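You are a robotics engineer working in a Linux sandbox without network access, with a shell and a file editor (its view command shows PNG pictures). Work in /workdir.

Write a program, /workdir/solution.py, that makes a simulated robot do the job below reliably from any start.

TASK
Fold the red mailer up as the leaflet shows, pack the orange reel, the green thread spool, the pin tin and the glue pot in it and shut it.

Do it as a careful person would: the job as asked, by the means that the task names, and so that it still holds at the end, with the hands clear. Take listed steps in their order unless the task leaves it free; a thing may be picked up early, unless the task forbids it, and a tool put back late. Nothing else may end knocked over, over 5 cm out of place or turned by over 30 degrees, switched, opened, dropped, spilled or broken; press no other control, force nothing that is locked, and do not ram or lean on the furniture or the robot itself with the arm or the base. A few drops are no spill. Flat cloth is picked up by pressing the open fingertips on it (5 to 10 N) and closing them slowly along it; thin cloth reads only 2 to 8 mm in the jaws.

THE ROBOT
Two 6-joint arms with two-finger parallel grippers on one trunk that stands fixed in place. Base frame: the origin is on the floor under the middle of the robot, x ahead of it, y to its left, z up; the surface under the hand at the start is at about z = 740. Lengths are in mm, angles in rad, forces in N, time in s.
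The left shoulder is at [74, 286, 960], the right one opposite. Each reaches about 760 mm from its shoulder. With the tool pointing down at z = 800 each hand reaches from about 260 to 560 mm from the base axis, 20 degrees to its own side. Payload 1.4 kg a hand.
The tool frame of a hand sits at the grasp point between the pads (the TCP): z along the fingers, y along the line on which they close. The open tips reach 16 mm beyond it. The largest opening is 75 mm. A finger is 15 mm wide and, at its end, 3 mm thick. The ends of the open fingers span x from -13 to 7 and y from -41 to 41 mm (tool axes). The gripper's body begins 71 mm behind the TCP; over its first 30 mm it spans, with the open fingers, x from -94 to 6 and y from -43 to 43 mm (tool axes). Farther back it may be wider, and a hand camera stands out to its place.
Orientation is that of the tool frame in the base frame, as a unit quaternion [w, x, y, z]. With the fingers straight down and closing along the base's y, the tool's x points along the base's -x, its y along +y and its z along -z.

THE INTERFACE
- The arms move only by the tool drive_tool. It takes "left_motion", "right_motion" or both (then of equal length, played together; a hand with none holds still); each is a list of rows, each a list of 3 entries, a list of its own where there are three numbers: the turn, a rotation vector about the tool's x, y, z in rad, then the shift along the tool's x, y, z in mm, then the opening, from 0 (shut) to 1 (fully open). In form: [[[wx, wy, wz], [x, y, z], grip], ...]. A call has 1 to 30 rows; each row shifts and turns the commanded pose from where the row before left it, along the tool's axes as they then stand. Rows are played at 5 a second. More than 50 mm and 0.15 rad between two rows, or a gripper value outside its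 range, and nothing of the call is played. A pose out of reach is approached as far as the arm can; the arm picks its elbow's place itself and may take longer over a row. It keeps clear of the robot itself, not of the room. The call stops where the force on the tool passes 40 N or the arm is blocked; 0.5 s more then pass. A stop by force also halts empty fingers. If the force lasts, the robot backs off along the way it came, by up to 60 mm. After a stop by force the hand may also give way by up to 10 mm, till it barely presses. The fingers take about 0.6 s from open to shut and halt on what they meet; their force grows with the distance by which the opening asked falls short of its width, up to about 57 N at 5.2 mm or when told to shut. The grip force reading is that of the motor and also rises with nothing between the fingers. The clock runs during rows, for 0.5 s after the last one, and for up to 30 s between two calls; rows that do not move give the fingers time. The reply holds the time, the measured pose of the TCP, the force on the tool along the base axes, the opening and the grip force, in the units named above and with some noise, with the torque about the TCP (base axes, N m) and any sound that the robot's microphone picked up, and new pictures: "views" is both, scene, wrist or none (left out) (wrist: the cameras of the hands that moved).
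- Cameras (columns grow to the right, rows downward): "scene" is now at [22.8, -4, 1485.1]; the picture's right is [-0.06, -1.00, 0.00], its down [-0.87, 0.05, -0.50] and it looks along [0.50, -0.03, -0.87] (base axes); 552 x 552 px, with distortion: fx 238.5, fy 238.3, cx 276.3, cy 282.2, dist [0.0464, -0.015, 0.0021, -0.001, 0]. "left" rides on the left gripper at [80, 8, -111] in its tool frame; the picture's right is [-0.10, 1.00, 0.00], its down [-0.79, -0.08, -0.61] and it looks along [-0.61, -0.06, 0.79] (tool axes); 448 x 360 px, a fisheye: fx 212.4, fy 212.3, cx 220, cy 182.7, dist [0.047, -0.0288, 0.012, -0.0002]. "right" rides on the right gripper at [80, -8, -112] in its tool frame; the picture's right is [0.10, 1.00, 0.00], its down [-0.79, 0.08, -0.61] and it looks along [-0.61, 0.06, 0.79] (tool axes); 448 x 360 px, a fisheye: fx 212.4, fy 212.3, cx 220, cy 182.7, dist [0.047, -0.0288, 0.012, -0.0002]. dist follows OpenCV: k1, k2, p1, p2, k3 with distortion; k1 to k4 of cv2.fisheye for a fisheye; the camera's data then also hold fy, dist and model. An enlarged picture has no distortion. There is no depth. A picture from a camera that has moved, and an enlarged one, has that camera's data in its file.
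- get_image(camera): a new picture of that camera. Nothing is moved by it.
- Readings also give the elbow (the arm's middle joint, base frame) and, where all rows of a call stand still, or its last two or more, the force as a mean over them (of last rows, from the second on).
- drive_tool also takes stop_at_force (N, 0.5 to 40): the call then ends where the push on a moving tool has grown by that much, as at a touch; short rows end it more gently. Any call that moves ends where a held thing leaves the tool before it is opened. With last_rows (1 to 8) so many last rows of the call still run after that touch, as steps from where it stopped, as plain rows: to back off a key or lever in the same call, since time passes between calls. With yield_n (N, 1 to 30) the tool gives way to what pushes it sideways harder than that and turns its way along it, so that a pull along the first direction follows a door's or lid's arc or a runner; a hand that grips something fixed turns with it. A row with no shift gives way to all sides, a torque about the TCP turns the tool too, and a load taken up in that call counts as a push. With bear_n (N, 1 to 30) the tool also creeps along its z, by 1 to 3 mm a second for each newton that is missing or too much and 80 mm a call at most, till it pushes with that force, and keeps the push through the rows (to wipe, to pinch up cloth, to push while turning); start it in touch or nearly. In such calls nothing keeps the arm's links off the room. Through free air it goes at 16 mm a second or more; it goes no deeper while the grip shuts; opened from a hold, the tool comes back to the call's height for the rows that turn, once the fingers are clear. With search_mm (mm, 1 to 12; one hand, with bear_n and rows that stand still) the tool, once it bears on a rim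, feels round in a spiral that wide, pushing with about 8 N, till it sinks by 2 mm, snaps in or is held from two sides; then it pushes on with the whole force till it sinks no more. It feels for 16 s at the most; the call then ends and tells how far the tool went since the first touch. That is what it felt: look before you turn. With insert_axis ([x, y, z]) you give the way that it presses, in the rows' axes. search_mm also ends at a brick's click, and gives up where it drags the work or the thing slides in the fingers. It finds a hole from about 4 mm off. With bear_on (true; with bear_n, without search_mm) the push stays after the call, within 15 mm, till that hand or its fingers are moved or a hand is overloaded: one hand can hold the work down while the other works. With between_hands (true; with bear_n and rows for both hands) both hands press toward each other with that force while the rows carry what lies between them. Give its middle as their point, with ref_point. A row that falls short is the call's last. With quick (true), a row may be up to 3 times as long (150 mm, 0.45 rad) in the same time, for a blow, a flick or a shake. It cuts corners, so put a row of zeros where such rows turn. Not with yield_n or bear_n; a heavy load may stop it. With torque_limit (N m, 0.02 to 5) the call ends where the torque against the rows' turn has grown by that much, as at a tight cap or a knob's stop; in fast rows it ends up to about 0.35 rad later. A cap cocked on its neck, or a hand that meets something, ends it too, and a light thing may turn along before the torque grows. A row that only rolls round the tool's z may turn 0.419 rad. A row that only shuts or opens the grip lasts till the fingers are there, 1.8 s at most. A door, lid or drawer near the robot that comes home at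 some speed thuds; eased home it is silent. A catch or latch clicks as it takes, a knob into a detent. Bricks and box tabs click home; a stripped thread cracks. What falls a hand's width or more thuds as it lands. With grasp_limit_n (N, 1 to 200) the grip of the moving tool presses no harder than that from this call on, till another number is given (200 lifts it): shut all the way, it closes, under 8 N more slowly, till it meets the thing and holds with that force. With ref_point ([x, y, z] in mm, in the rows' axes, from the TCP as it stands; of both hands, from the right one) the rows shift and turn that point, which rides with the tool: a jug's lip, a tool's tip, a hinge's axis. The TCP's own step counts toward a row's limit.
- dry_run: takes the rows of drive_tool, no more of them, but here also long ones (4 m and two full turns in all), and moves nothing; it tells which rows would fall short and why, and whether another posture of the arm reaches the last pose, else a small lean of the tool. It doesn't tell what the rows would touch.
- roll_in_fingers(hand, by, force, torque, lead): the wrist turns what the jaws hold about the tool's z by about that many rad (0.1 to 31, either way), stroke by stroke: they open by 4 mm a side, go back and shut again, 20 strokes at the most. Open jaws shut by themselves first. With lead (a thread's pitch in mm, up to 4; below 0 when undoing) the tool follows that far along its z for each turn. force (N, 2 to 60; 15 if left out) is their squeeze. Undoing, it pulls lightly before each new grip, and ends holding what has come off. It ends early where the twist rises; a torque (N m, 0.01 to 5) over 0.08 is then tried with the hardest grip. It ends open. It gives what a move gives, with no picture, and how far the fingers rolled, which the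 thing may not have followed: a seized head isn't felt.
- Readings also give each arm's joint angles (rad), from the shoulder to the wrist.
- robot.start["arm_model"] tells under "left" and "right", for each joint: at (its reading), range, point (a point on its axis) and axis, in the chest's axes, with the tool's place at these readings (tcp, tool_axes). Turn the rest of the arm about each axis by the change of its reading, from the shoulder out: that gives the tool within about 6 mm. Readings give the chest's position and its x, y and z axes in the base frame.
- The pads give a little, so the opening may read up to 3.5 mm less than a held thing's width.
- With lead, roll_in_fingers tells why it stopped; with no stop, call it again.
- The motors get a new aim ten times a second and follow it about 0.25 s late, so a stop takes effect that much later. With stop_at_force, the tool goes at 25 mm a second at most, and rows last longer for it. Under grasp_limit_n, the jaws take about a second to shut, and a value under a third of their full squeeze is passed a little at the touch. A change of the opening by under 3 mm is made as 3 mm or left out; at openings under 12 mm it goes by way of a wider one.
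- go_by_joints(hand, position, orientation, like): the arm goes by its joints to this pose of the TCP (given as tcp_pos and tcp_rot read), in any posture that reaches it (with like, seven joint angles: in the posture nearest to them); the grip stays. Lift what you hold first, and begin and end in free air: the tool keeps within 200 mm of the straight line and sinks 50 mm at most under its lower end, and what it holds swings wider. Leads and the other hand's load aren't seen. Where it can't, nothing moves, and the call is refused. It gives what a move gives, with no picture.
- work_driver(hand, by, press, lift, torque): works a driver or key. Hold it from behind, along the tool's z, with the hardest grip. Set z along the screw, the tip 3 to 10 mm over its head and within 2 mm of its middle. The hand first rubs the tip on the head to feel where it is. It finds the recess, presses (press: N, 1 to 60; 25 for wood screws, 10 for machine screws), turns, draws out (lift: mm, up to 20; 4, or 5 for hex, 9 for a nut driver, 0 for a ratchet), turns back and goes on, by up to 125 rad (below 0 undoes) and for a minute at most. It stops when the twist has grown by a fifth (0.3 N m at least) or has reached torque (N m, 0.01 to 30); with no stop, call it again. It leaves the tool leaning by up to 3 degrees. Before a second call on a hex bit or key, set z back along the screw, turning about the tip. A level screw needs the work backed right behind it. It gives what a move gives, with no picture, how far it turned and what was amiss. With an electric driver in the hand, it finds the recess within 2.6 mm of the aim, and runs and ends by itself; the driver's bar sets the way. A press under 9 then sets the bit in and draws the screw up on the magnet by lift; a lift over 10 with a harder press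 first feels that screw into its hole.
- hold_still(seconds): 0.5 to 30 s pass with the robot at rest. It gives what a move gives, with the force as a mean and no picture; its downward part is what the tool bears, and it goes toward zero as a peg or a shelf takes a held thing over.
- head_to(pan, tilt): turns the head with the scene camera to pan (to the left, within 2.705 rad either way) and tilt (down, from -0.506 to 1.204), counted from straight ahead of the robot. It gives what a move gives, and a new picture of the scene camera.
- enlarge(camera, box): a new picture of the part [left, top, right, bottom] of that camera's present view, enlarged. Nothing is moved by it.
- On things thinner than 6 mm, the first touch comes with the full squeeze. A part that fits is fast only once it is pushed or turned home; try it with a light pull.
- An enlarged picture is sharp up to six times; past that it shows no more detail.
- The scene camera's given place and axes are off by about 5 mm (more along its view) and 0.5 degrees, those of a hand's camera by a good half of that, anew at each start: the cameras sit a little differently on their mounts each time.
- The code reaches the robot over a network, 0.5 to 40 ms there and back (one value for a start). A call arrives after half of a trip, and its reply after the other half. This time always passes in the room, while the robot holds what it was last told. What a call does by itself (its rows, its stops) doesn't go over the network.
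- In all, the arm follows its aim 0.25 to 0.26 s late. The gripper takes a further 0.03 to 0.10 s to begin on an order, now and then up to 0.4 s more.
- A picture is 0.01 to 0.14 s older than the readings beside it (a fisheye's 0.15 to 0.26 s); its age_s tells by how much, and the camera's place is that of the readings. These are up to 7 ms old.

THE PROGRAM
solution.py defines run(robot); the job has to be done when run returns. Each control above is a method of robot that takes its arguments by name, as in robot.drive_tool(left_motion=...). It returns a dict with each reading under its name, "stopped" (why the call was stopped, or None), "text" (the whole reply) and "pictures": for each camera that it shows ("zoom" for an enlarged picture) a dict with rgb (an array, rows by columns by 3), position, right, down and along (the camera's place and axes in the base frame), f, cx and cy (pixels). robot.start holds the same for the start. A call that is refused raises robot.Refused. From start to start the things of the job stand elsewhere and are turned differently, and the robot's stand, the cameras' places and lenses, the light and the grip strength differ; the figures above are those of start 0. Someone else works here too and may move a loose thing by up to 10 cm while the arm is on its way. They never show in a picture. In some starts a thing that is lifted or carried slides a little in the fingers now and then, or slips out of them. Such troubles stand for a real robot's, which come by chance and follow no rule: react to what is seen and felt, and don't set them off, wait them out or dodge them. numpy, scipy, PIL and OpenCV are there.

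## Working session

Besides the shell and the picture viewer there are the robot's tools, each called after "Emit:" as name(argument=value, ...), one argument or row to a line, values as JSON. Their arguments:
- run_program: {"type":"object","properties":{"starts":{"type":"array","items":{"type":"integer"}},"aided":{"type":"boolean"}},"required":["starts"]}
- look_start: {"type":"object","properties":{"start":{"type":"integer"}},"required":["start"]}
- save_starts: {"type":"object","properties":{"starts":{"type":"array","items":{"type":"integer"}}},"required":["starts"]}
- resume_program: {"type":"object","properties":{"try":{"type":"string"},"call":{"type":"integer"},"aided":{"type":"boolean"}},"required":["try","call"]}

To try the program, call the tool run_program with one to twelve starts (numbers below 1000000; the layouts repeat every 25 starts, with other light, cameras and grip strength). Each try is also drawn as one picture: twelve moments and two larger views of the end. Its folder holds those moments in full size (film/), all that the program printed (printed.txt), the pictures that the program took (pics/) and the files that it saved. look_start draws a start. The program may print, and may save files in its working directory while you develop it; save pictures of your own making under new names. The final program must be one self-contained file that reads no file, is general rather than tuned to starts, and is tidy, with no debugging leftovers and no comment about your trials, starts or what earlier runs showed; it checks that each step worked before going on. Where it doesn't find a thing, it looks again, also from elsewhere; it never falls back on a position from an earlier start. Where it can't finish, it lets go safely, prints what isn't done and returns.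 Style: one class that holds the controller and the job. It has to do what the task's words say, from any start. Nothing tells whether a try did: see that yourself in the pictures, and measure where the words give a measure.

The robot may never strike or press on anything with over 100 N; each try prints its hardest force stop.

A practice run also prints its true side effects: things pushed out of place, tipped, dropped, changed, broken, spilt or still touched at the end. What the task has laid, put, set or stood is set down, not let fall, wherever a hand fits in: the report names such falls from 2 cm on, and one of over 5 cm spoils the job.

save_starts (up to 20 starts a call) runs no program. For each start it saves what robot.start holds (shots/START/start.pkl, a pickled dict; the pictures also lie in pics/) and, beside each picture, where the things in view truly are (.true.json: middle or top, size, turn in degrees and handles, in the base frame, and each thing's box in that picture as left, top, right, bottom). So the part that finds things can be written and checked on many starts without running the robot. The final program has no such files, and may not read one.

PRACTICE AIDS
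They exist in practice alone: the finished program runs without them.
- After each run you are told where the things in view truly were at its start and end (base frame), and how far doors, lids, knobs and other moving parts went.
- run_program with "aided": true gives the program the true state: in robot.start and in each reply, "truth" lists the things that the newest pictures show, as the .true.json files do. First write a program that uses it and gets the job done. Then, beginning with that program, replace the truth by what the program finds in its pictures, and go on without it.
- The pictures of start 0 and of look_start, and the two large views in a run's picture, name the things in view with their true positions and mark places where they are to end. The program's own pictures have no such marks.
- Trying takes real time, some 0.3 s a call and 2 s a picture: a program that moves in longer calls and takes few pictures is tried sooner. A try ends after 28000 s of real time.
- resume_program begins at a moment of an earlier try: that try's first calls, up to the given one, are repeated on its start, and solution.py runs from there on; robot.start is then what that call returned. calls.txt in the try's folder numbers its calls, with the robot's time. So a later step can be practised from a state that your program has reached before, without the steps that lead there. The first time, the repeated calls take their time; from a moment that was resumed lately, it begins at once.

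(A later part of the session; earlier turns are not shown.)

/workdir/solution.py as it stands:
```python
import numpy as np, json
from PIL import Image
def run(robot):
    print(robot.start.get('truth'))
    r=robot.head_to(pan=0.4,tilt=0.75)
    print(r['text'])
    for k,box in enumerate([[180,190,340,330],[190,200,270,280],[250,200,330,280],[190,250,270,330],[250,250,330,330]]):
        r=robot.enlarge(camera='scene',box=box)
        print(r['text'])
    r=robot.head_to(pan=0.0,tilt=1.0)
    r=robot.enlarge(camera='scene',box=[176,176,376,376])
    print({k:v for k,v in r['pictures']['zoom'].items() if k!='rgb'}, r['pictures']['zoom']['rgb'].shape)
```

View /workdir/runs/003_start24/film.png

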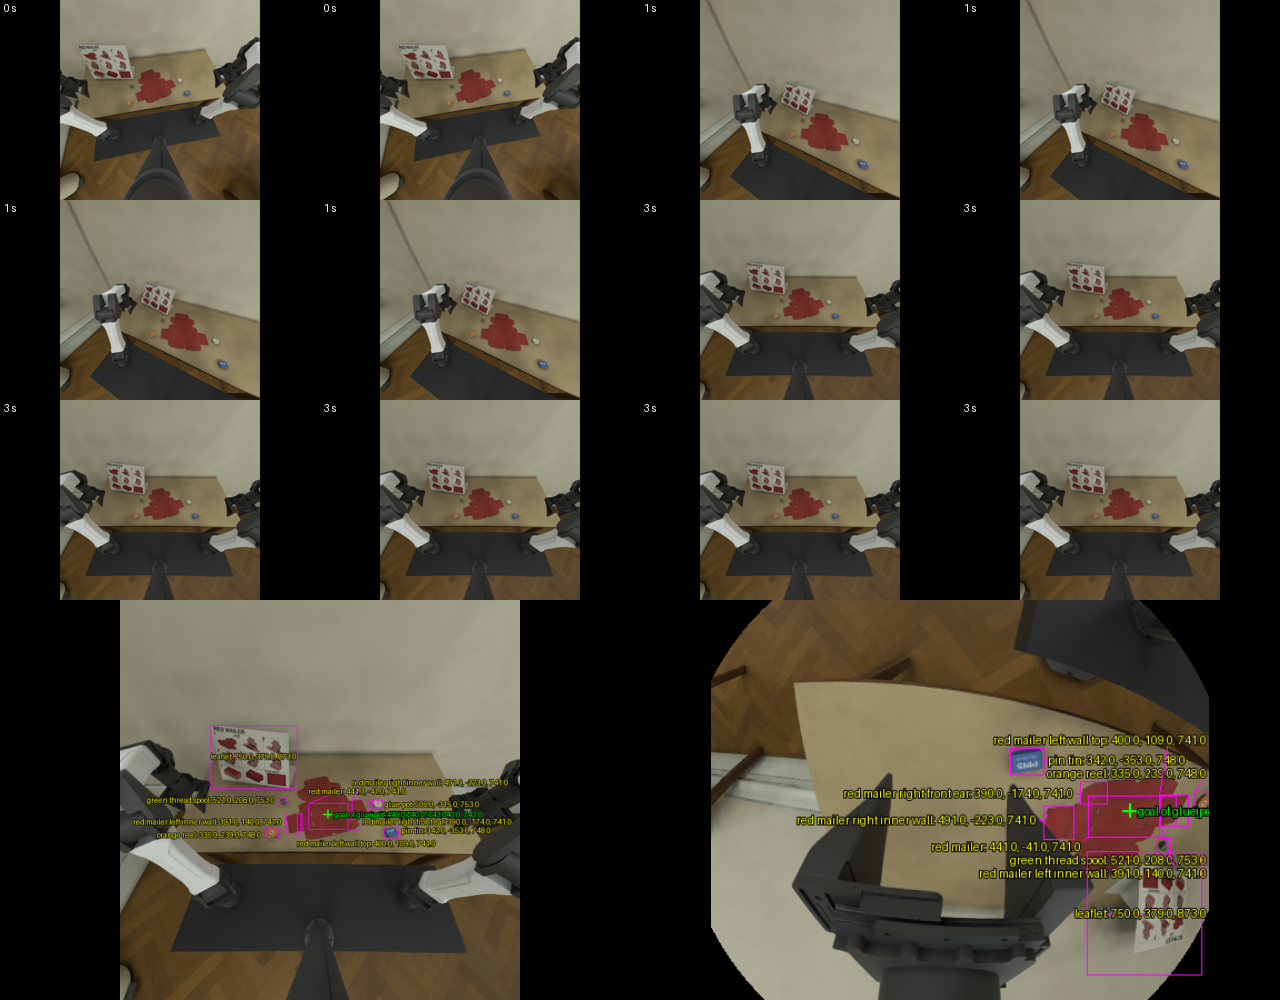

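```bash
cd /workdir; python3 -c "
from PIL import Image
ims=[Image.open(f'runs/003_start24/pics/00{i}_zoom.png') for i in (2,3,4,5,6,8)]
print([m.size for m in ims])
W=Image.new('RGB',(552*3,552*2))
for i,m in enumerate(ims): W.paste(m,((i%3)*552,(i//3)*552))
W.save('/workdir/pics/m1.png')
"
```

```text
[(552, 552), (552, 552), (552, 552), (552, 552), (552, 552), (552, 552)]
```

View /workdir/pics/m1.png

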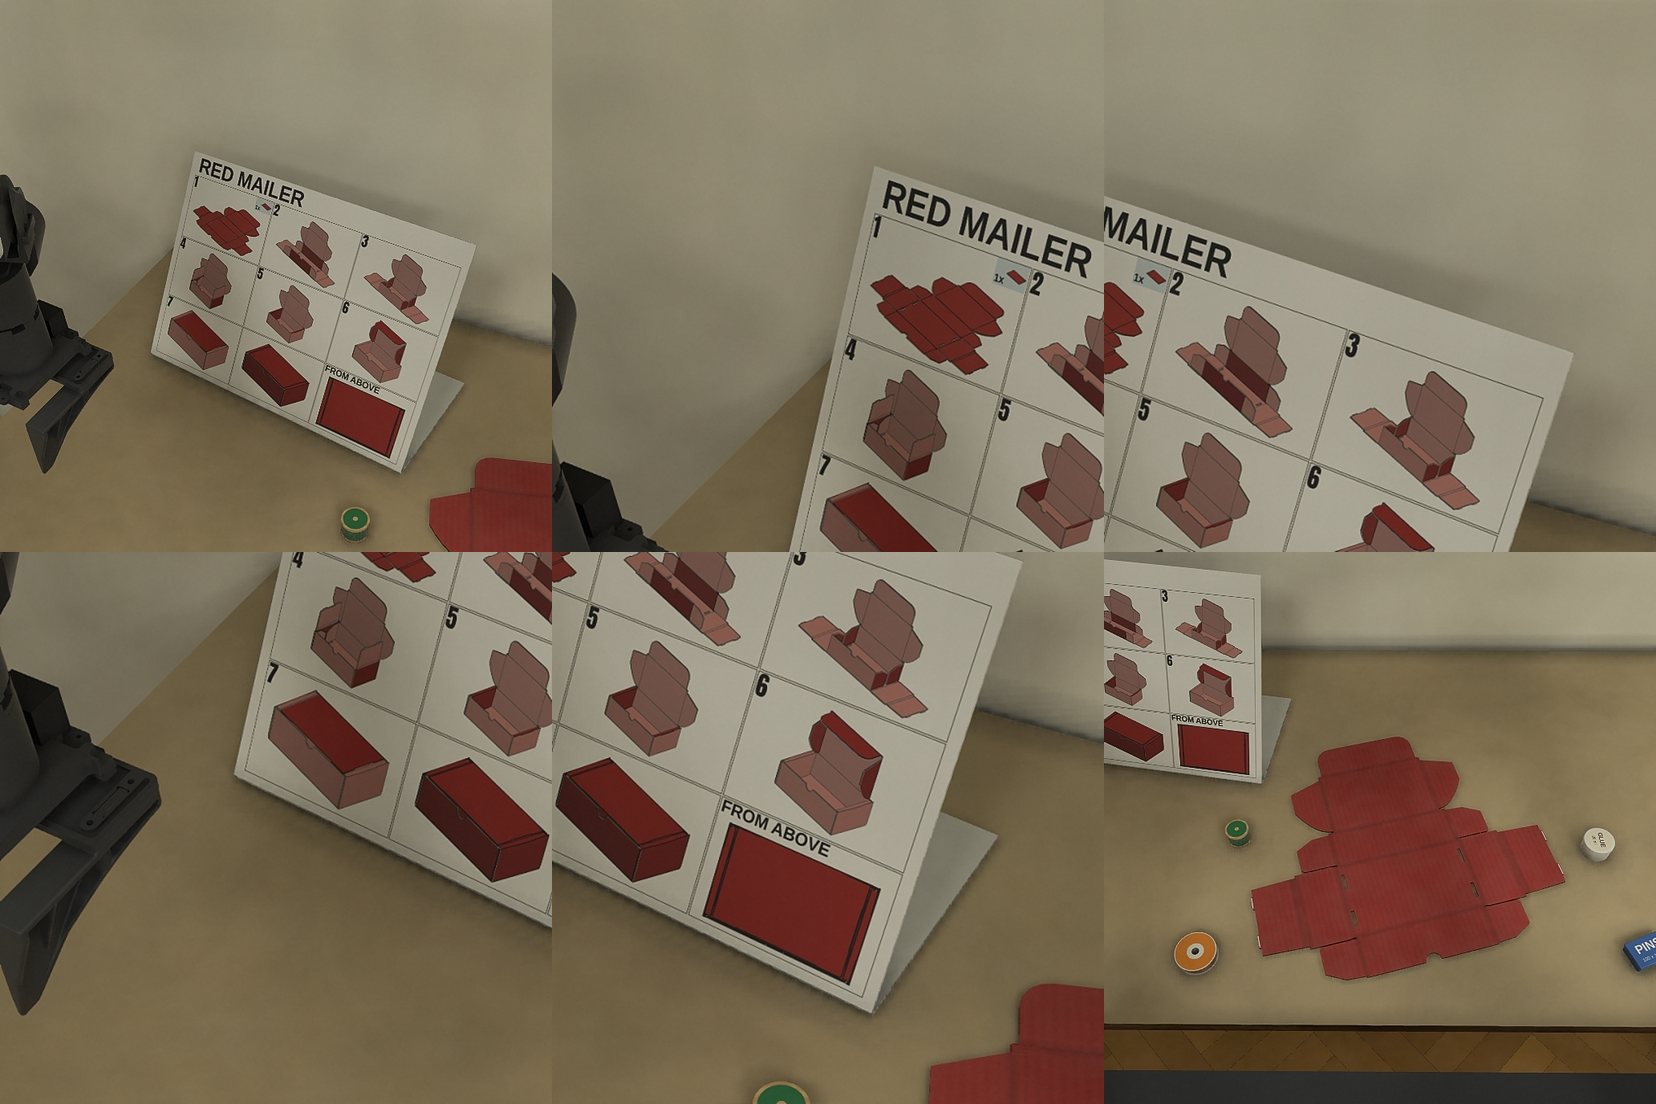

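```bash
cd /workdir; cat > geo.py <<'E'
import json,pickle,numpy as np
from collections import defaultdict
acc=defaultdict(list)
for i in range(25):
    T={}
    for c in ['scene','left','right']:
        d=json.load(open(f'shots/{i}/pics/000_{c}.true.json'))
        for t in d['things']: T[t['name']]=t
    m=T['red mailer']; a=np.radians(m['yaw']); c=np.array(m['centre']); c[2]=740
    R=np.array([[np.cos(a),-np.sin(a),0],[np.sin(a),np.cos(a),0],[0,0,1]])
    for n,t in T.items():
        if not n.startswith('red'): continue
        for k in ('centre','pivot','top'):
            if k in t: acc[n,k].append(R.T@(np.array(t[k])-c))
        if 'handles' in t:
            for j,h in enumerate(t['handles']): acc[n,'handle%d'%j].append(R.T@(np.array(h)-c))
        if 'axis' in t: acc[n,'axis'].append(R.T@np.array(t['axis']))
        if 'now' in t: acc[n,'now'].append([t['now']]+t['shut_open'])
for k in sorted(acc): print(k,len(acc[k]),np.round(np.mean(acc[k],0),1),np.round(np.std(acc[k],0),1))
E
python3 geo.py
```

```text
('red mailer', 'centre') 25 [0. 0. 1.] [0. 0. 0.]
('red mailer back wall', 'axis') 10 [ 1. -0.  0.] [0. 0. 0.]
('red mailer back wall', 'centre') 10 [-0.1 86.2  1. ] [0.6 0.2 0. ]
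('red mailer back wall', 'now') 10 [ 0. 90.  0.] [0. 0. 0.]
('red mailer back wall', 'pivot') 10 [ 0.1 56.4  1. ] [0.3 0.4 0. ]
('red mailer front wall', 'axis') 18 [-1.  0.  0.] [0. 0. 0.]
('red mailer front wall', 'centre') 18 [ -0.1 -85.8   1. ] [0.5 0.4 0. ]
('red mailer front wall', 'now') 18 [ 0. 90.  0.] [0. 0. 0.]
('red mailer front wall', 'pivot') 18 [ -0.1 -56.6   1. ] [0.5 0.4 0. ]
('red mailer inside', 'top') 25 [0. 4. 3.] [0.5 0.3 0. ]
('red mailer left back ear', 'axis') 12 [0. 1. 0.] [0. 0. 0.]
('red mailer left back ear', 'centre') 12 [-114.6   84.6    1. ] [0.4 0.7 0. ]
('red mailer left back ear', 'handle0') 12 [-134.2   80.8    1. ] [0.5 0.7 0. ]
('red mailer left back ear', 'now') 12 [ 0. 90.  0.] [0. 0. 0.]
('red mailer left back ear', 'pivot') 12 [-89.8  86.7   1. ] [0.7 0.6 0. ]
('red mailer left front ear', 'axis') 17 [0. 1. 0.] [0. 0. 0.]
('red mailer left front ear', 'centre') 17 [-114.9  -84.7    1. ] [0.5 0.7 0. ]
('red mailer left front ear', 'handle0') 17 [-134.5  -80.7    1. ] [0.6 0.8 0. ]
('red mailer left front ear', 'now') 17 [ 0. 90.  0.] [0. 0. 0.]
('red mailer left front ear', 'pivot') 17 [-89.9 -86.8   1. ] [0.6 0.6 0. ]
('red mailer left inner wall', 'axis') 17 [0. 1. 0.] [0. 0. 0.]
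('red mailer left inner wall', 'centre') 17 [-188.   -0.    1.] [0.4 1.  0. ]
('red mailer left inner wall', 'handle0') 17 [-2.093e+02  2.000e-01  1.000e+00] [0.4 1.1 0. ]
('red mailer left inner wall', 'now') 17 [ 0. 90.  0.] [0. 0. 0.]
('red mailer left inner wall', 'pivot') 17 [-1.589e+02  1.000e-01  1.000e+00] [0.4 0.8 0. ]
('red mailer left lid wing', 'axis') 7 [0. 1. 0.] [0. 0. 0.]
('red mailer left lid wing', 'centre') 7 [-103.6  171.4    1. ] [0.8 0.2 0. ]
('red mailer left lid wing', 'handle0') 7 [-123.7  183.     1. ] [0.6 0.4 0. ]
('red mailer left lid wing', 'now') 7 [ 0. 90.  0.] [0. 0. 0.]
('red mailer left lid wing', 'pivot') 7 [-81.8 168.5   1. ] [0.8 0.3 0. ]
('red mailer left outer wall', 'axis') 18 [0. 1. 0.] [0. 0. 0.]
('red mailer left outer wall', 'centre') 18 [-122.9   -0.     1. ] [0.5 0.7 0. ]
('red mailer left outer wall', 'now') 18 [ 0. 90.  0.] [0. 0. 0.]
('red mailer left outer wall', 'pivot') 18 [-93.3  -0.1   1. ] [0.4 0.6 0. ]
('red mailer left wall top', 'axis') 17 [0. 1. 0.] [0. 0. 0.]
('red mailer left wall top', 'centre') 17 [-155.8    0.     1. ] [0.4 1.  0. ]
('red mailer left wall top', 'now') 17 [ 0. 90.  0.] [0. 0. 0.]
('red mailer left wall top', 'pivot') 17 [-152.2    0.     1. ] [0.5 0.8 0. ]
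('red mailer lid', 'axis') 7 [ 1. -0.  0.] [0. 0. 0.]
('red mailer lid', 'centre') 7 [  0.2 170.5   1. ] [0.6 0.3 0. ]
('red mailer lid', 'now') 7 [ 0. 90.  0.] [0. 0. 0.]
('red mailer lid', 'pivot') 7 [  0.2 115.8   1. ] [0.5 0.3 0. ]
('red mailer right back ear', 'axis') 11 [-0. -1.  0.] [0. 0. 0.]
('red mailer right back ear', 'centre') 11 [114.8  84.7   1. ] [0.7 0.5 0. ]
('red mailer right back ear', 'handle0') 11 [134.2  80.5   1. ] [0.6 0.6 0. ]
('red mailer right back ear', 'now') 11 [ 0. 90.  0.] [0. 0. 0.]
('red mailer right back ear', 'pivot') 11 [89.8 86.8  1. ] [0.6 0.5 0. ]
('red mailer right front ear', 'axis') 20 [ 0. -1.  0.] [0. 0. 0.]
('red mailer right front ear', 'centre') 20 [114.8 -84.7   1. ] [0.5 0.4 0. ]
('red mailer right front ear', 'handle0') 20 [134.3 -80.8   1. ] [0.5 0.6 0. ]
('red mailer right front ear', 'now') 20 [ 0. 90.  0.] [0. 0. 0.]
('red mailer right front ear', 'pivot') 20 [ 89.9 -86.7   1. ] [0.4 0.5 0. ]
('red mailer right inner wall', 'axis') 20 [ 0. -1.  0.] [0. 0. 0.]
('red mailer right inner wall', 'centre') 20 [188.1   0.    1. ] [0.6 0.8 0. ]
('red mailer right inner wall', 'handle0') 20 [209.3   0.    1. ] [0.5 0.9 0. ]
('red mailer right inner wall', 'now') 20 [ 0. 90.  0.] [0. 0. 0.]
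('red mailer right inner wall', 'pivot') 20 [1.591e+02 1.000e-01 1.000e+00] [0.5 0.7 0. ]
('red mailer right lid wing', 'axis') 9 [-0. -1.  0.] [0. 0. 0.]
('red mailer right lid wing', 'centre') 9 [103.9 171.1   1. ] [0.8 0.5 0. ]
('red mailer right lid wing', 'handle0') 9 [124.3 182.6   1. ] [1.1 0.6 0. ]
('red mailer right lid wing', 'now') 9 [ 0. 90.  0.] [0. 0. 0.]
('red mailer right lid wing', 'pivot') 9 [ 82.2 168.8   1. ] [0.8 0.5 0. ]
('red mailer right outer wall', 'axis') 22 [-0. -1.  0.] [0. 0. 0.]
('red mailer right outer wall', 'centre') 22 [122.9  -0.2   1. ] [0.4 0.7 0. ]
('red mailer right outer wall', 'now') 22 [ 0. 90.  0.] [0. 0. 0.]
('red mailer right outer wall', 'pivot') 22 [93.4 -0.   1. ] [0.4 0.5 0. ]
('red mailer right wall top', 'axis') 21 [-0. -1.  0.] [0. 0. 0.]
('red mailer right wall top', 'centre') 21 [155.7  -0.2   1. ] [0.4 0.7 0. ]
('red mailer right wall top', 'now') 21 [ 0. 90.  0.] [0. 0. 0.]
('red mailer right wall top', 'pivot') 21 [ 1.522e+02 -1.000e-01  1.000e+00] [0.5 0.8 0. ]
('red mailer tuck flap', 'axis') 6 [ 1. -0.  0.] [0. 0. 0.]
('red mailer tuck flap', 'centre') 6 [  0.5 251.2   1. ] [1.  0.3 0. ]
('red mailer tuck flap', 'handle0') 6 [  0.6 269.3   1. ] [1.  0.4 0. ]
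('red mailer tuck flap', 'now') 6 [ 0. 90.  0.] [0. 0. 0.]
('red mailer tuck flap', 'pivot') 6 [  0.6 225.2   1. ] [0.9 0.3 0. ]
```

```bash
cd /workdir; mkdir -p dev; cat > dev/kin.py <<'E'
import numpy as np, pickle
from scipy.spatial.transform import Rotation as Rot
if __name__=='__main__':
    np.set_printoptions(precision=2,suppress=True)
    for st in (0,7,17,19):
        s=pickle.load(open(f'/workdir/shots/{st}/start.pkl','rb'))
        for h in ('left','right'):
            m=s['arm_model'][h]
            at=np.array(m['at']);P=np.array(m['point']);A=np.array(m['axis'])
            # express at q0=(0,0,0,pi/2,0,pi/2,0)
            q=np.array([0,0,0,np.pi/2,0,np.pi/2,0])
            R=np.eye(3);t=np.zeros(3)
            print(st,h)
            for j in range(7):
                if j==2: continue
                a=A[j]/np.linalg.norm(A[j])
                print('  ',j,R@P[j]+t,R@a)
                Rj=Rot.from_rotvec(a*(q[j]-at[j])).as_matrix()
                t=t+R@(P[j]-Rj@P[j]);R=R@Rj
            print('   tcp',R@np.array(m['tcp'])+t,(R@np.array(m['tool_axes']).T).T.tolist())
E
python3 dev/kin.py | cut -c1-200 | head -34
```

```text
0 left
   0 [ 60.  300.  -40.9] [ 0.  0. -1.]
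   1 [ 80.01 300.     0.  ] [-0.  1.  0.]
   3 [ 80.08 299.99 263.99] [-0.  1.  0.]
   4 [324.99 299.98 323.98] [-0.  1.  0.]
   5 [399.03 300.05 363.48] [-0.  0.  1.]
   6 [434.33 300.01 324.03] [-1.  0.  0.]
   tcp [565.26 300.05 279.98] [[-1.5953998141614237e-05, -7.656232655396288e-05, -1.0000466108555544], [3.4589214969400506e-05, 0.999984364689092, -9.581721519202207e-05], [1.0000380875189971, -2.2906
0 right
   0 [  60.  -300.   -40.9] [0. 0. 1.]
   1 [  80.05 -299.95    0.  ] [0. 1. 0.]
   3 [  79.97 -299.93  264.01] [0. 1. 0.]
   4 [ 324.94 -300.01  324.  ] [ 0.  1. -0.]
   5 [ 398.94 -299.99  363.56] [-0.  0. -1.]
   6 [ 434.25 -300.01  324.06] [1. 0. 0.]
   tcp [ 565.28 -299.98  280.  ] [[-6.013423157031187e-05, 3.277136020151371e-05, -0.9999627269603169], [-4.8542256659000934e-05, 1.0000125186927125, 1.0075065035644297e-05], [0.9999676841906794, 3.82
7 left
   0 [ 60.  300.  -40.9] [ 0.  0. -1.]
   1 [ 80.01 300.     0.  ] [0. 1. 0.]
   3 [ 79.98 299.92 264.01] [ 0.  1. -0.]
   4 [325.   300.02 323.95] [0. 1. 0.]
   5 [399.   299.96 363.47] [ 0. -0.  1.]
   6 [434.32 300.   323.96] [-1. -0.  0.]
   tcp [565.24 299.99 279.92] [[-0.00010533486031590672, -1.5982315268500753e-05, -1.0000096442780608], [-3.0407987170137818e-05, 0.9999975992577572, -2.3538846862815517e-05], [0.9999880630389477, 3.5
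7 right
   0 [  60.  -300.   -40.9] [0. 0. 1.]
   1 [  79.94 -299.96    0.  ] [-0.  1.  0.]
   3 [  80.02 -299.98  264.06] [-0.  1.  0.]
   4 [ 324.98 -299.93  324.07] [-0.  1.  0.]
   5 [ 398.98 -299.96  363.58] [ 0.  0. -1.]
   6 [ 434.3  -299.96  324.1 ] [1. 0. 0.]
   tcp [ 565.37 -299.96  280.14] [[8.38499993022513e-05, 3.095345957382711e-05, -1.0000510897004515], [-0.00011016433026035, 1.0000192487154924, 7.894414785907902e-06], [0.9999809652899321, 5.47805644
17 left
   0 [ 60.  300.  -40.9] [ 0.  0. -1.]
```

```bash
cd /workdir; cat > dev/rect.py <<'E'
import numpy as np, json, cv2
from PIL import Image
c=json.load(open('runs/003_start24/pics/008_zoom.json'))
im=np.array(Image.open('runs/003_start24/pics/008_zoom.png').convert('RGB'))
a=np.radians(-75);s=2.2
X,Y=np.meshgrid(np.arange(-240,240,1/s),np.arange(300,-140,-1/s))
P=np.stack([441+np.cos(a)*X-np.sin(a)*Y,-41+np.sin(a)*X+np.cos(a)*Y,743+0*X],-1)-c['position']
z=P@c['along'];u=c['cx']+c['f']*(P@c['right'])/z;v=c['cy']+c['f']*(P@c['down'])/z
o=cv2.remap(im,u.astype('f4'),v.astype('f4'),cv2.INTER_CUBIC)
o=np.clip(o*1.6,0,255).astype('u1')
Image.fromarray(o).save('pics/m1.png')
E
python3 dev/rect.py
```

```text
(no output)
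```

View /workdir/pics/m1.png

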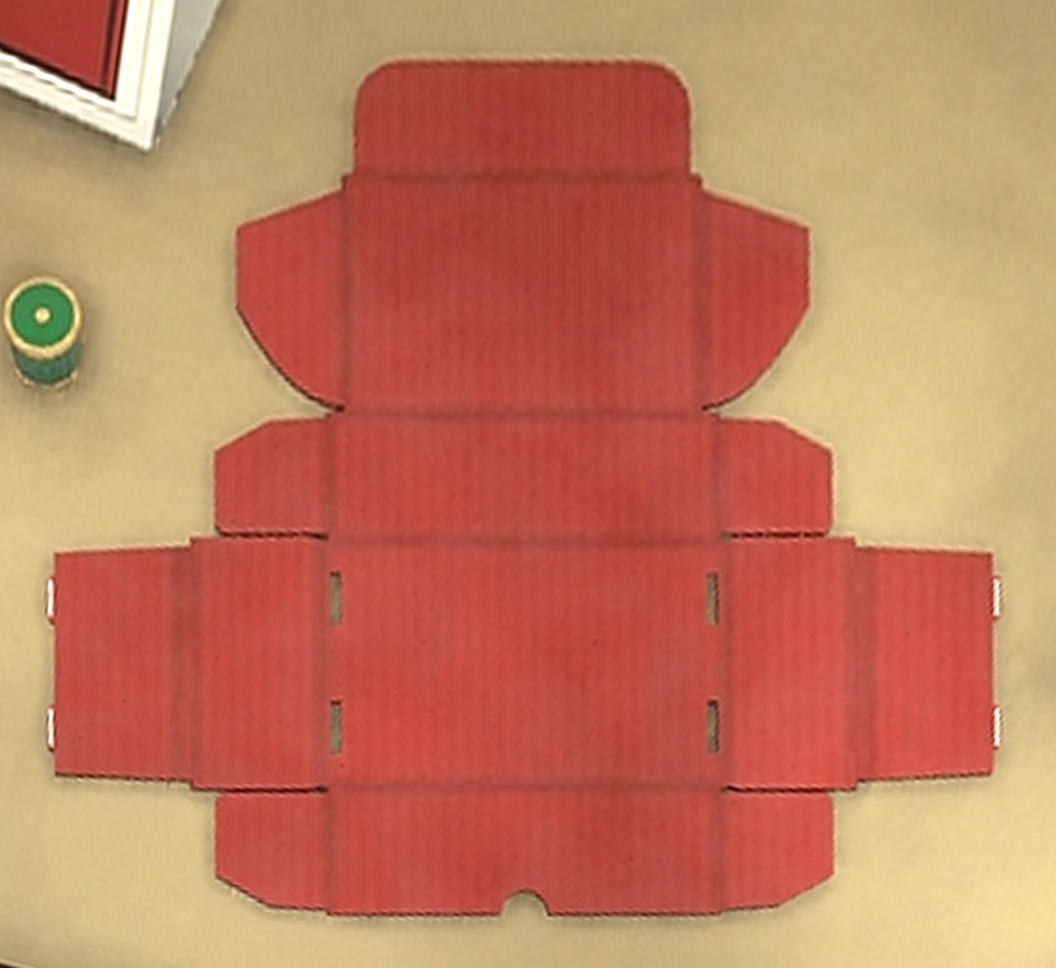

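```bash
cd /workdir; cat > dev/lib.py <<'E'
import numpy as np, json, pickle, cv2
from PIL import Image
from scipy.spatial.transform import Rotation as Rot
np.set_printoptions(precision=1,suppress=True,linewidth=200)
HANDS=('left','right')
def unit(v):
    v=np.asarray(v,float); return v/np.linalg.norm(v)
def rv(v): return Rot.from_rotvec(np.asarray(v,float)).as_matrix()
def Rz(deg): return rv([0,0,np.radians(deg)])
def frame(z,x):
    z=unit(z); x=np.asarray(x,float); x=unit(x-z*(x@z)); return np.stack([x,np.cross(z,x),z],1)
def tool(head,tilt,roll=0):
    """fingers point down, leaning by tilt (deg) toward heading head (deg); roll about the fingers"""
    return Rz(head)@rv([0,-np.radians(tilt),0])@np.diag([-1.,1,-1])@Rz(roll)
def q2R(q): return Rot.from_quat([q[1],q[2],q[3],q[0]]).as_matrix()
def R2q(R):
    x,y,z,w=Rot.from_matrix(R).as_quat(); return [float(w),float(x),float(y),float(z)]
def ang(A,B): return Rot.from_matrix(A.T@B).as_rotvec()
class Dev:
    def __init__(s,robot):
        s.r=robot; s.p={};s.R={};s.F={};s.q={};s.w={}; s.T={}; s.n=0
        s.take(robot.start)
        s.cp={h:s.p[h].copy() for h in HANDS}; s.cR={h:s.R[h].copy() for h in HANDS}
        s.g={h:s.w[h]/75 if s.w[h]>3 else 0 for h in HANDS}
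    def take(s,r):
        s.last=r
        for h in HANDS:
            if h+'_tcp_pos' in r:
                s.p[h]=np.array(r[h+'_tcp_pos']); s.R[h]=q2R(r[h+'_tcp_rot']); s.F[h]=np.array(r[h+'_contact_force'])
                s.q[h]=np.array(r[h+'_joint angles']); s.w[h]=r[h+'_opening']
        for t in r.get('truth') or []: s.T[t['name']]=t
        return r
    def call(s,name,**k):
        s.n+=1
        return s.take(getattr(s.r,name)(**k))
    def show(s,h,tag=''):
        extra=[l for l in s.last['text'].split('\n') if not l.startswith(('left_','right_','chest','head pan','clock'))]
        print(f"#{s.n} {tag} {h} p{s.p[h]} e{s.p[h]-s.cp[h]} a{np.degrees(ang(s.cR[h],s.R[h]))} F{s.F[h]} w{s.w[h]}",s.last.get('stopped') or '',' '.join(extra)[:200])
    def joints(s,h,p,R):
        r=s.call('go_by_joints',hand=h,position=[float(v) for v in p],orientation=R2q(R))
        s.cp[h]=np.array(p,float);s.cR[h]=R; return r
    def rows(s,h,way,counts):
        p,R,g=s.cp[h],s.cR[h],s.g[h]; out=[]
        for (p1,R1,g1),n in zip(way,counts):
            p1=p if p1 is None else np.asarray(p1,float); R1=R if R1 is None else R1; g=g if g1 is None else g1
            w=ang(R,R1)/n; d=(p1-p)/n
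            for i in range(n):
                out.append([w.tolist(),(R.T@d).tolist(),float(g)]); R=R@rv(w)
            p=p1
        return out,p,R,g
    def go(s,speed=25,turn=0.12,**k):
        """left/right = list of (p,R,g) waypoints"""
        ways={h:k.pop(h) for h in HANDS if h in k}
        ways={h:([w] if isinstance(w,tuple) else w) for h,w in ways.items()}
        m=max(len(w) for w in ways.values()); counts=[1]*m
        for h,w in ways.items():
            w+= [(None,None,None)]*(m-len(w))
            p,R=s.cp[h],s.cR[h]
            for i,(p1,R1,_) in enumerate(w):
                p1=p if p1 is None else np.asarray(p1,float); R1=R if R1 is None else R1
                counts[i]=max(counts[i],int(np.ceil(np.linalg.norm(p1-p)/speed-1e-6)),int(np.ceil(np.linalg.norm(ang(R,R1))/turn-1e-6))); p,R=p1,R1
        rows={}
        for h,w in ways.items(): rows[h],s.cp[h],s.cR[h],s.g[h]=s.rows(h,w,counts)
        N=sum(counts); views=k.pop('views',None)
        for i in range(0,N,30):
            kk=dict(k)
            if views and i+30>=N: kk['views']=views
            r=s.call('drive_tool',**{h+'_motion':rows[h][i:i+30] for h in rows},**kk)
            if r['stopped']: break
        return r
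    def sync(s,h):
        s.cp[h]=s.p[h].copy(); s.cR[h]=s.R[h].copy()
    def project(s,c,P):
        d=np.asarray(P,float)-c['position']; X=np.stack([d@c['right'],d@c['down'],d@c['along']],-1).reshape(-1,1,3)
        K=np.array([[c['f'],0,c['cx']],[0,c.get('fy',c['f']),c['cy']],[0,0,1]])
        if c.get('model')=='fisheye': return cv2.fisheye.projectPoints(X,np.zeros(3),np.zeros(3),K,np.array(c['dist']))[0].reshape(-1,2)
        return cv2.projectPoints(X,np.zeros(3),np.zeros(3),K,np.array(c.get('dist',np.zeros(5)),float))[0].reshape(-1,2)
    def zoom(s,P,half=50,cam='scene'):
        if not hasattr(s,'scam'): s.scam=s.call('get_image',camera='scene')['pictures']['scene']
        u,v=s.project(s.scam,[P])[0]
        return s.call('enlarge',camera=cam,box=[int(u-half),int(v-half),int(u+half),int(v+half)])['pictures']['zoom']
    def box(s):
        m=s.T['red mailer']; c=np.array(m['centre']); c[2]=740
        return c,Rz(m['yaw'])
    def angles(s,tag=''):
        tr=s.last.get('truth') or []
        m=s.T.get('red mailer',{})
        print('   ',tag,m.get('centre'),m.get('yaw'),m.get('tilt'),{''.join(w[0] for w in t['name'].split()[2:]):t['now'] for t in tr if 'now' in t and abs(t['now'])>0.4})
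E
cat > mk.sh <<'E'
#!/bin/bash
cat /workdir/dev/lib.py "$@" > /workdir/solution.py
E
chmod +x mk.sh
cat > mont.py <<'E'
import sys,glob,os
from PIL import Image,ImageDraw
# usage: mont.py run pattern[,pattern] cols size
run=sorted(glob.glob('/workdir/runs/*'))[-1] if sys.argv[1]=='last' else sorted(glob.glob('/workdir/runs/'+sys.argv[1]+'*'))[-1]
fs=sorted(sum([glob.glob(run+'/pics/'+p+'.png')+glob.glob(run+'/'+p+'.png') for p in sys.argv[2].split(',')],[]))
cols=int(sys.argv[3]); S=int(sys.argv[4])
if len(sys.argv)>5: fs=eval('fs['+sys.argv[5]+']')
ims=[Image.open(f).convert('RGB') for f in fs]
H=max(int(m.size[1]*S/m.size[0]) for m in ims)
W=Image.new('RGB',(S*cols,H*((len(fs)+cols-1)//cols)))
for i,(f,m) in enumerate(zip(fs,ims)):
    m=m.resize((S,int(m.size[1]*S/m.size[0])),Image.LANCZOS).point(lambda v:int(255*(v/255)**0.7))
    ImageDraw.Draw(m).text((3,3),os.path.basename(f)[:-4],fill=(0,255,255))
    W.paste(m,((i%cols)*S,(i//cols)*H))
W.save('/workdir/pics/m1.png'); print(run,len(fs),W.size)
E
cat > dev/e1.py <<'E'
def run(robot):
    d=Dev(robot)
    d.call('head_to',pan=0,tilt=1.0)
    for i in range(2):
        d.go(left=(None,None,None)); d.show('left','zero')
    d.joints('left',[350,200,900],tool(0,0)); d.show('left','joints')
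    for i in range(2):
        d.go(left=(None,None,None)); d.show('left','zero')
    for dv in ([0,0,-50],[0,0,3],[0,0,3],[0,0,3],[0,0,3],[0,0,3],[0,0,-3],[0,0,-3],[0,0,-3],[0,0,-3],[3,0,0],[3,0,0],[3,0,0],[3,0,0],[-3,0,0],[-3,0,0],[-3,0,0],[0,3,0],[0,3,0],[0,3,0],[0,-3,0],[0,-3,0],[0,-3,0]):
        d.go(left=(d.cp['left']+dv,None,None)); d.show('left',str(dv))
    # side view of the hand
    R=frame([0,-1,0],[1,0,0])
    d.go(left=([330,60,1000],tool(-70,80),0.0)); d.show('left')
    d.zoom(d.p['left']+[0,40,0],45)
    d.go(left=([330,60,1000],tool(-70,80,-90),None)); d.show('left')
    d.zoom(d.p['left']+[0,40,0],55)
    d.zoom(d.p['left']+[0,10,0],20)
    d.go(left=([330,60,1000],tool(-70,80,90),None)); d.show('left')
    d.zoom(d.p['left']+[0,40,0],55)
    d.go(left=([330,60,1000],tool(-70,80,0),1.0),views='wrist'); d.show('left')
    d.zoom(d.p['left']+[0,40,0],45)
E
./mk.sh dev/e1.py
```

```text
(no output)
```

Emit:
run_program(
  starts=[24],
  aided=true,
)

```text
start 24: the program ran to its end; ended at 32 s after 39 calls; force stops 0; side effects: none; picture: runs/004_start24/film.png
truly, at the start (base frame, mm): red mailer middle [441.0, -41.0, 741.0], turned -75.0 degrees; orange reel middle [335.0, 239.0, 748.0], turned -17.0 degrees; red mailer inside top [445.0, -40.0, 743.0], turned -75.0 degrees; green thread spool middle [521.0, 208.0, 753.0], turned -32.0 degrees; pin tin middle [342.0, -353.0, 748.0], turned -68.0 degrees; glue pot middle [505.0, -315.0, 753.0], turned -179.0 degrees; red mailer left inner wall middle [391.0, 140.0, 741.0], turned to 0.0 degrees (shut 90.0, open 0.0); leaflet middle [750.0, 379.0, 873.0], turned -99.0 degrees; red mailer right front ear middle [390.0, -174.0, 741.0], turned to -0.0 degrees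 (shut 90.0, open 0.0); red mailer left wall top middle [400.0, 109.0, 741.0], turned to 0.0 degrees (shut 90.0, open 0.0); red mailer right inner wall middle [491.0, -223.0, 741.0], turned to 0.0 degrees (shut 90.0, open 0.0)
truly, at the end (base frame, mm): red mailer middle [441.0, -41.0, 741.0], turned -75.0 degrees; orange reel middle [335.0, 239.0, 748.0], turned -17.0 degrees; red mailer inside top [445.0, -40.0, 743.0], turned -75.0 degrees; green thread spool middle [521.0, 208.0, 753.0], turned -32.0 degrees; pin tin middle [342.0, -353.0, 748.0], turned -68.0 degrees; glue pot middle [505.0, -315.0, 753.0], turned -179.0 degrees; red mailer left front ear middle [329.0, 47.0, 741.0], turned to -0.0 degrees (shut 90.0, open 0.0); red mailer left outer wall middle [409.0, 77.0, 741.0], turned to -0.0 degrees (shut 90.0, open 0.0); red mailer left wall top middle [400.0, 109.0, 741.0], turned to 0.0 degrees (shut 90.0, open 0.0); red mailer left inner wall middle [391.0, 140.0, 741.0], turned to 0.0 degrees (shut 90.0, open 0.0); red mailer front wall middle [359.0, -64.0, 741.0], turned to 0.0 degrees (shut 90.0, open 0.0); red mailer left back ear middle [492.0, 92.0, 741.0], turned to 0.0 degrees (shut 90.0, open 0.0); red mailer back wall middle [524.0, -18.0, 741.0], turned to -0.0 degrees (shut 90.0, open 0.0); red mailer right front ear middle [390.0, -174.0, 741.0], turned to -0.0 degrees (shut 90.0, open 0.0); red mailer left lid wing middle [579.0, 104.0, 741.0], turned to 0.0 degrees (shut 90.0, open 0.0); red mailer right outer wall middle [474.0, -160.0, 741.0], turned to -0.0 degrees (shut 90.0, open 0.0)
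truly, parts that move: red mailer left inner wall turns from 90 (shut) to 0 (open) degrees: 0 at the start, 0 to 0 on the way, 0 at the end; red mailer right front ear turns from 90 (shut) to 0 (open) degrees: -0 at the start, -0 to -0 on the way, -0 at the end; red mailer left wall top turns from 90 (shut) to 0 (open) degrees: 0 at the start, 0 to 0 on the way, 0 at the end; red mailer right inner wall turns from 90 (shut) to 0 (open) degrees: 0 at the start, 0 to 0 on the way, 0 at the end; red mailer left outer wall turns from 90 (shut) to 0 (open) degrees: -0 at the start, -0 to -0 on the way, -0 at the end; red mailer left front ear turns from 90 (shut) to 0 (open) degrees: -0 at the start, -0 to -0 on the way, -0 at the end; red mailer left back ear turns from 90 (shut) to 0 (open) degrees: 0 at the start, 0 to 0 on the way, 0 at the end; red mailer left lid wing turns from 90 (shut) to 0 (open) degrees: 0 at the start, 0 to 0 on the way, 0 at the end
] e[-6.6 -2.8  1.8] a[0.2 0.3 0.7] F[-6.9  0.3  0. ] w75.0  left joints allow a turn about the tool's z of: [2.443, -1.745]
#21 [-3, 0, 0] left p[355.4 197.3 854.9] e[-3.6 -2.7  1.9] a[0.3 0.3 0.7] F[-3.2  0.5  0.9] w75.0  left joints allow a turn about the tool's z of: [2.443, -1.745]
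#22 [-3, 0, 0] left p[355.4 197.3 854.9] e[-0.6 -2.7  1.9] a[0.3 0.3 0.7] F[-0.4 -0.6  0.5] w75.0  left joints allow a turn about the tool's z of: [2.443, -1.745]
#23 [-3, 0, 0] left p[355.3 197.4 854.9] e[ 2.3 -2.6  1.9] a[0.3 0.3 0.7] F[ 4.2 -2.1  0.2] w75.0  left joints allow a turn about the tool's z of: [2.443, -1.745]
#24 [0, 3, 0] left p[353.4 198.6 853.9] e[ 0.4 -4.4  0.9] a[0.2 0.6 0.6] F[ 3.6 -2.2  1.2] w75.0  left joints allow a turn about the tool's z of: [2.443, -1.745]
#25 [0, 3, 0] left p[352.3 202.2 853. ] e[-0.7 -3.8  0. ] a[0.1 1.  0.1] F[ 4.  -2.1  0.7] w75.0  left joints allow a turn about the tool's z of: [2.443, -1.745]
#26 [0, 3, 0] left p[352.1 205.5 852. ] e[-0.9 -3.5 -1. ] a[ 0.   1.3 -0.5] F[ 5.6 -2.3  0.6] w75.0  left joints allow a turn about the tool's z of: [2.443, -1.745]
#27 [0, -3, 0] left p[351.8 205.  851.9] e[-1.2 -1.  -1.1] a[ 0.   1.1 -0.3] F[ 5.2 -0.9  0.4] w75.0  left joints allow a turn about the tool's z of: [2.443, -1.745]
#28 [0, -3, 0] left p[351.4 204.1 852. ] e[-1.6  1.1 -1. ] a[ 0.   1.3 -0.1] F[ 2.2 -1.   0.5] w75.0  left joints allow a turn about the tool's z of: [2.443, -1.745]
#29 [0, -3, 0] left p[350.9 202.6 852. ] e[-2.1  2.6 -1. ] a[0.  1.3 0.1] F[ 2.8  1.1 -0.1] w75.0  left joints allow a turn about the tool's z of: [2.443, -1.745]
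#30  left p[334.9  65.4 999.8] e[ 4.9  5.4 -0.2] a[-2.1  1.6 -1.9] F[1.9 0.4 3. ] w0.0  left joints allow a turn about the tool's z of: [1.92, -2.269]
#33  left p[ 332.8   58.1 1003.2] e[ 2.8 -1.9  3.2] a[-0.3 -0.8  2.6] F[-0.2 -0.7  3.2] w0.0  left joints allow a turn about the tool's z of: [3.491, -0.698]
#36  left p[ 334.4   60.3 1003.9] e[4.4 0.3 3.9] a[  0.6  -0.7 139.3] F[ 2.6 -1.4  3.4] w0.0  left hand out of reach, approached as far as the arm can: row 7 (row 7: joint 6 at its end (1 is at the shoulder); short by 2.0 mm and 0.07 rad) left joints allow a turn about the tool's z of: [4.189,
#38  left p[ 334.4   61.  1003. ] e[4.4 1.  3. ] a[  -1.2    0.1 -131.6] F[ 1.  -1.7 -0.5] w74.6  left hand out of reach, approached as far as the arm can: row 1 (row 1: joint 6 at its end (1 is at the shoulder); short by 1.0 mm and 0.105 rad) left joints allow a turn about the tool's z of: [4.189
```

```bash
cd /workdir; head -21 runs/004*/printed.txt | cut -c1-100; python3 mont.py last '*zoom,*left' 3 552 1:
```

```text
#2 zero left p[350.2 494.4 951.2] e[0.  0.1 0. ] a[0. 0. 0.] F[-0.7  0.1  1. ] w75.0  left joints al
#3 zero left p[350.2 494.4 951.2] e[0.  0.1 0. ] a[0. 0. 0.] F[-0.3 -0.3  0.3] w75.0  left joints al
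#4 joints left p[345.8 202.2 895.8] e[-4.2  2.2 -4.2] a[-0.2  2.2  3.1] F[ 7.3 -1.9  0.6] w75.0  
#5 zero left p[347.8 199.9 895.6] e[-2.2 -0.1 -4.4] a[-0.1  1.7  1.1] F[ 7.3 -2.8 -0.3] w75.0  left 
#6 zero left p[347.8 199.9 895.6] e[-2.2 -0.1 -4.4] a[-0.1  1.7  1.1] F[ 6.2 -2.1  0.8] w75.0  left 
#7 [0, 0, -50] left p[346.6 199.6 860. ] e[-3.4 -0.4 10. ] a[0.2 0.5 1. ] F[ 0.5 -0.4  1.3] w75.0  l
#8 [0, 0, 3] left p[350.5 198.4 859.1] e[ 0.5 -1.6  6.1] a[ 0.5 -0.3  0.9] F[-1.5  0.4  1.6] w75.0  
#9 [0, 0, 3] left p[350.4 198.3 859.1] e[ 0.4 -1.7  3.1] a[ 0.5 -0.3  0.9] F[0.5 0.6 1.1] w75.0  lef
#10 [0, 0, 3] left p[350.3 198.2 859.2] e[ 0.3 -1.8  0.2] a[ 0.5 -0.3  0.9] F[-1.1  0.1  1.1] w75.0 
#11 [0, 0, 3] left p[350.  198.4 859.3] e[ 0.  -1.6 -2.7] a[ 0.5 -0.3  0.9] F[-2.4  0.8 -0.7] w75.0 
#12 [0, 0, 3] left p[348.  198.8 859.9] e[-2.  -1.2 -5.1] a[0.3 0.2 0.9] F[-3.4  1.7 -2.6] w75.0  le
#13 [0, 0, -3] left p[347.9 198.9 860. ] e[-2.1 -1.1 -2. ] a[0.3 0.2 0.9] F[-3.2  1.1 -1.1] w75.0  l
#14 [0, 0, -3] left p[348.1 198.7 859.9] e[-1.9 -1.3  0.9] a[0.3 0.2 0.9] F[-2.4  0.   0. ] w75.0  l
#15 [0, 0, -3] left p[348.2 198.5 859.8] e[-1.8 -1.5  3.8] a[0.3 0.1 0.9] F[-1.8  0.1  1. ] w75.0  l
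#16 [0, 0, -3] left p[348.7 198.3 859.7] e[-1.3 -1.7  6.7] a[0.5 0.  0.9] F[-1.2  0.8  3.1] w75.0  l
#17 [3, 0, 0] left p[348.6 198.8 857.7] e[-4.4 -1.2  4.7] a[0.2 0.5 0.8] F[-4.2  1.3  1.2] w75.0  le
#18 [3, 0, 0] left p[348.6 199.2 855.7] e[-7.4 -0.8  2.7] a[0.2 0.7 0.7] F[-6.   1.4 -1. ] w75.0  le
#19 [3, 0, 0] left p[352.4 198.1 855.5] e[-6.6 -1.9  2.5] a[0.2 0.5 0.7] F[-6.5  1.6 -0.7] w75.0  le
#20 [3, 0, 0] left p[355.4 197.2 854.8] e[-6.6 -2.8  1.8] a[0.2 0.3 0.7] F[-6.9  0.3  0. ] w75.0  le
#21 [-3, 0, 0] left p[355.4 197.3 854.9] e[-3.6 -2.7  1.9] a[0.3 0.3 0.7] F[-3.2  0.5  0.9] w75.0  l
#22 [-3, 0, 0] left p[355.4 197.3 854.9] e[-0.6 -2.7  1.9] a[0.3 0.3 0.7] F[-0.4 -0.6  0.5] w75.0  l
/workdir/runs/004_start24 6 (1656, 1104)
```

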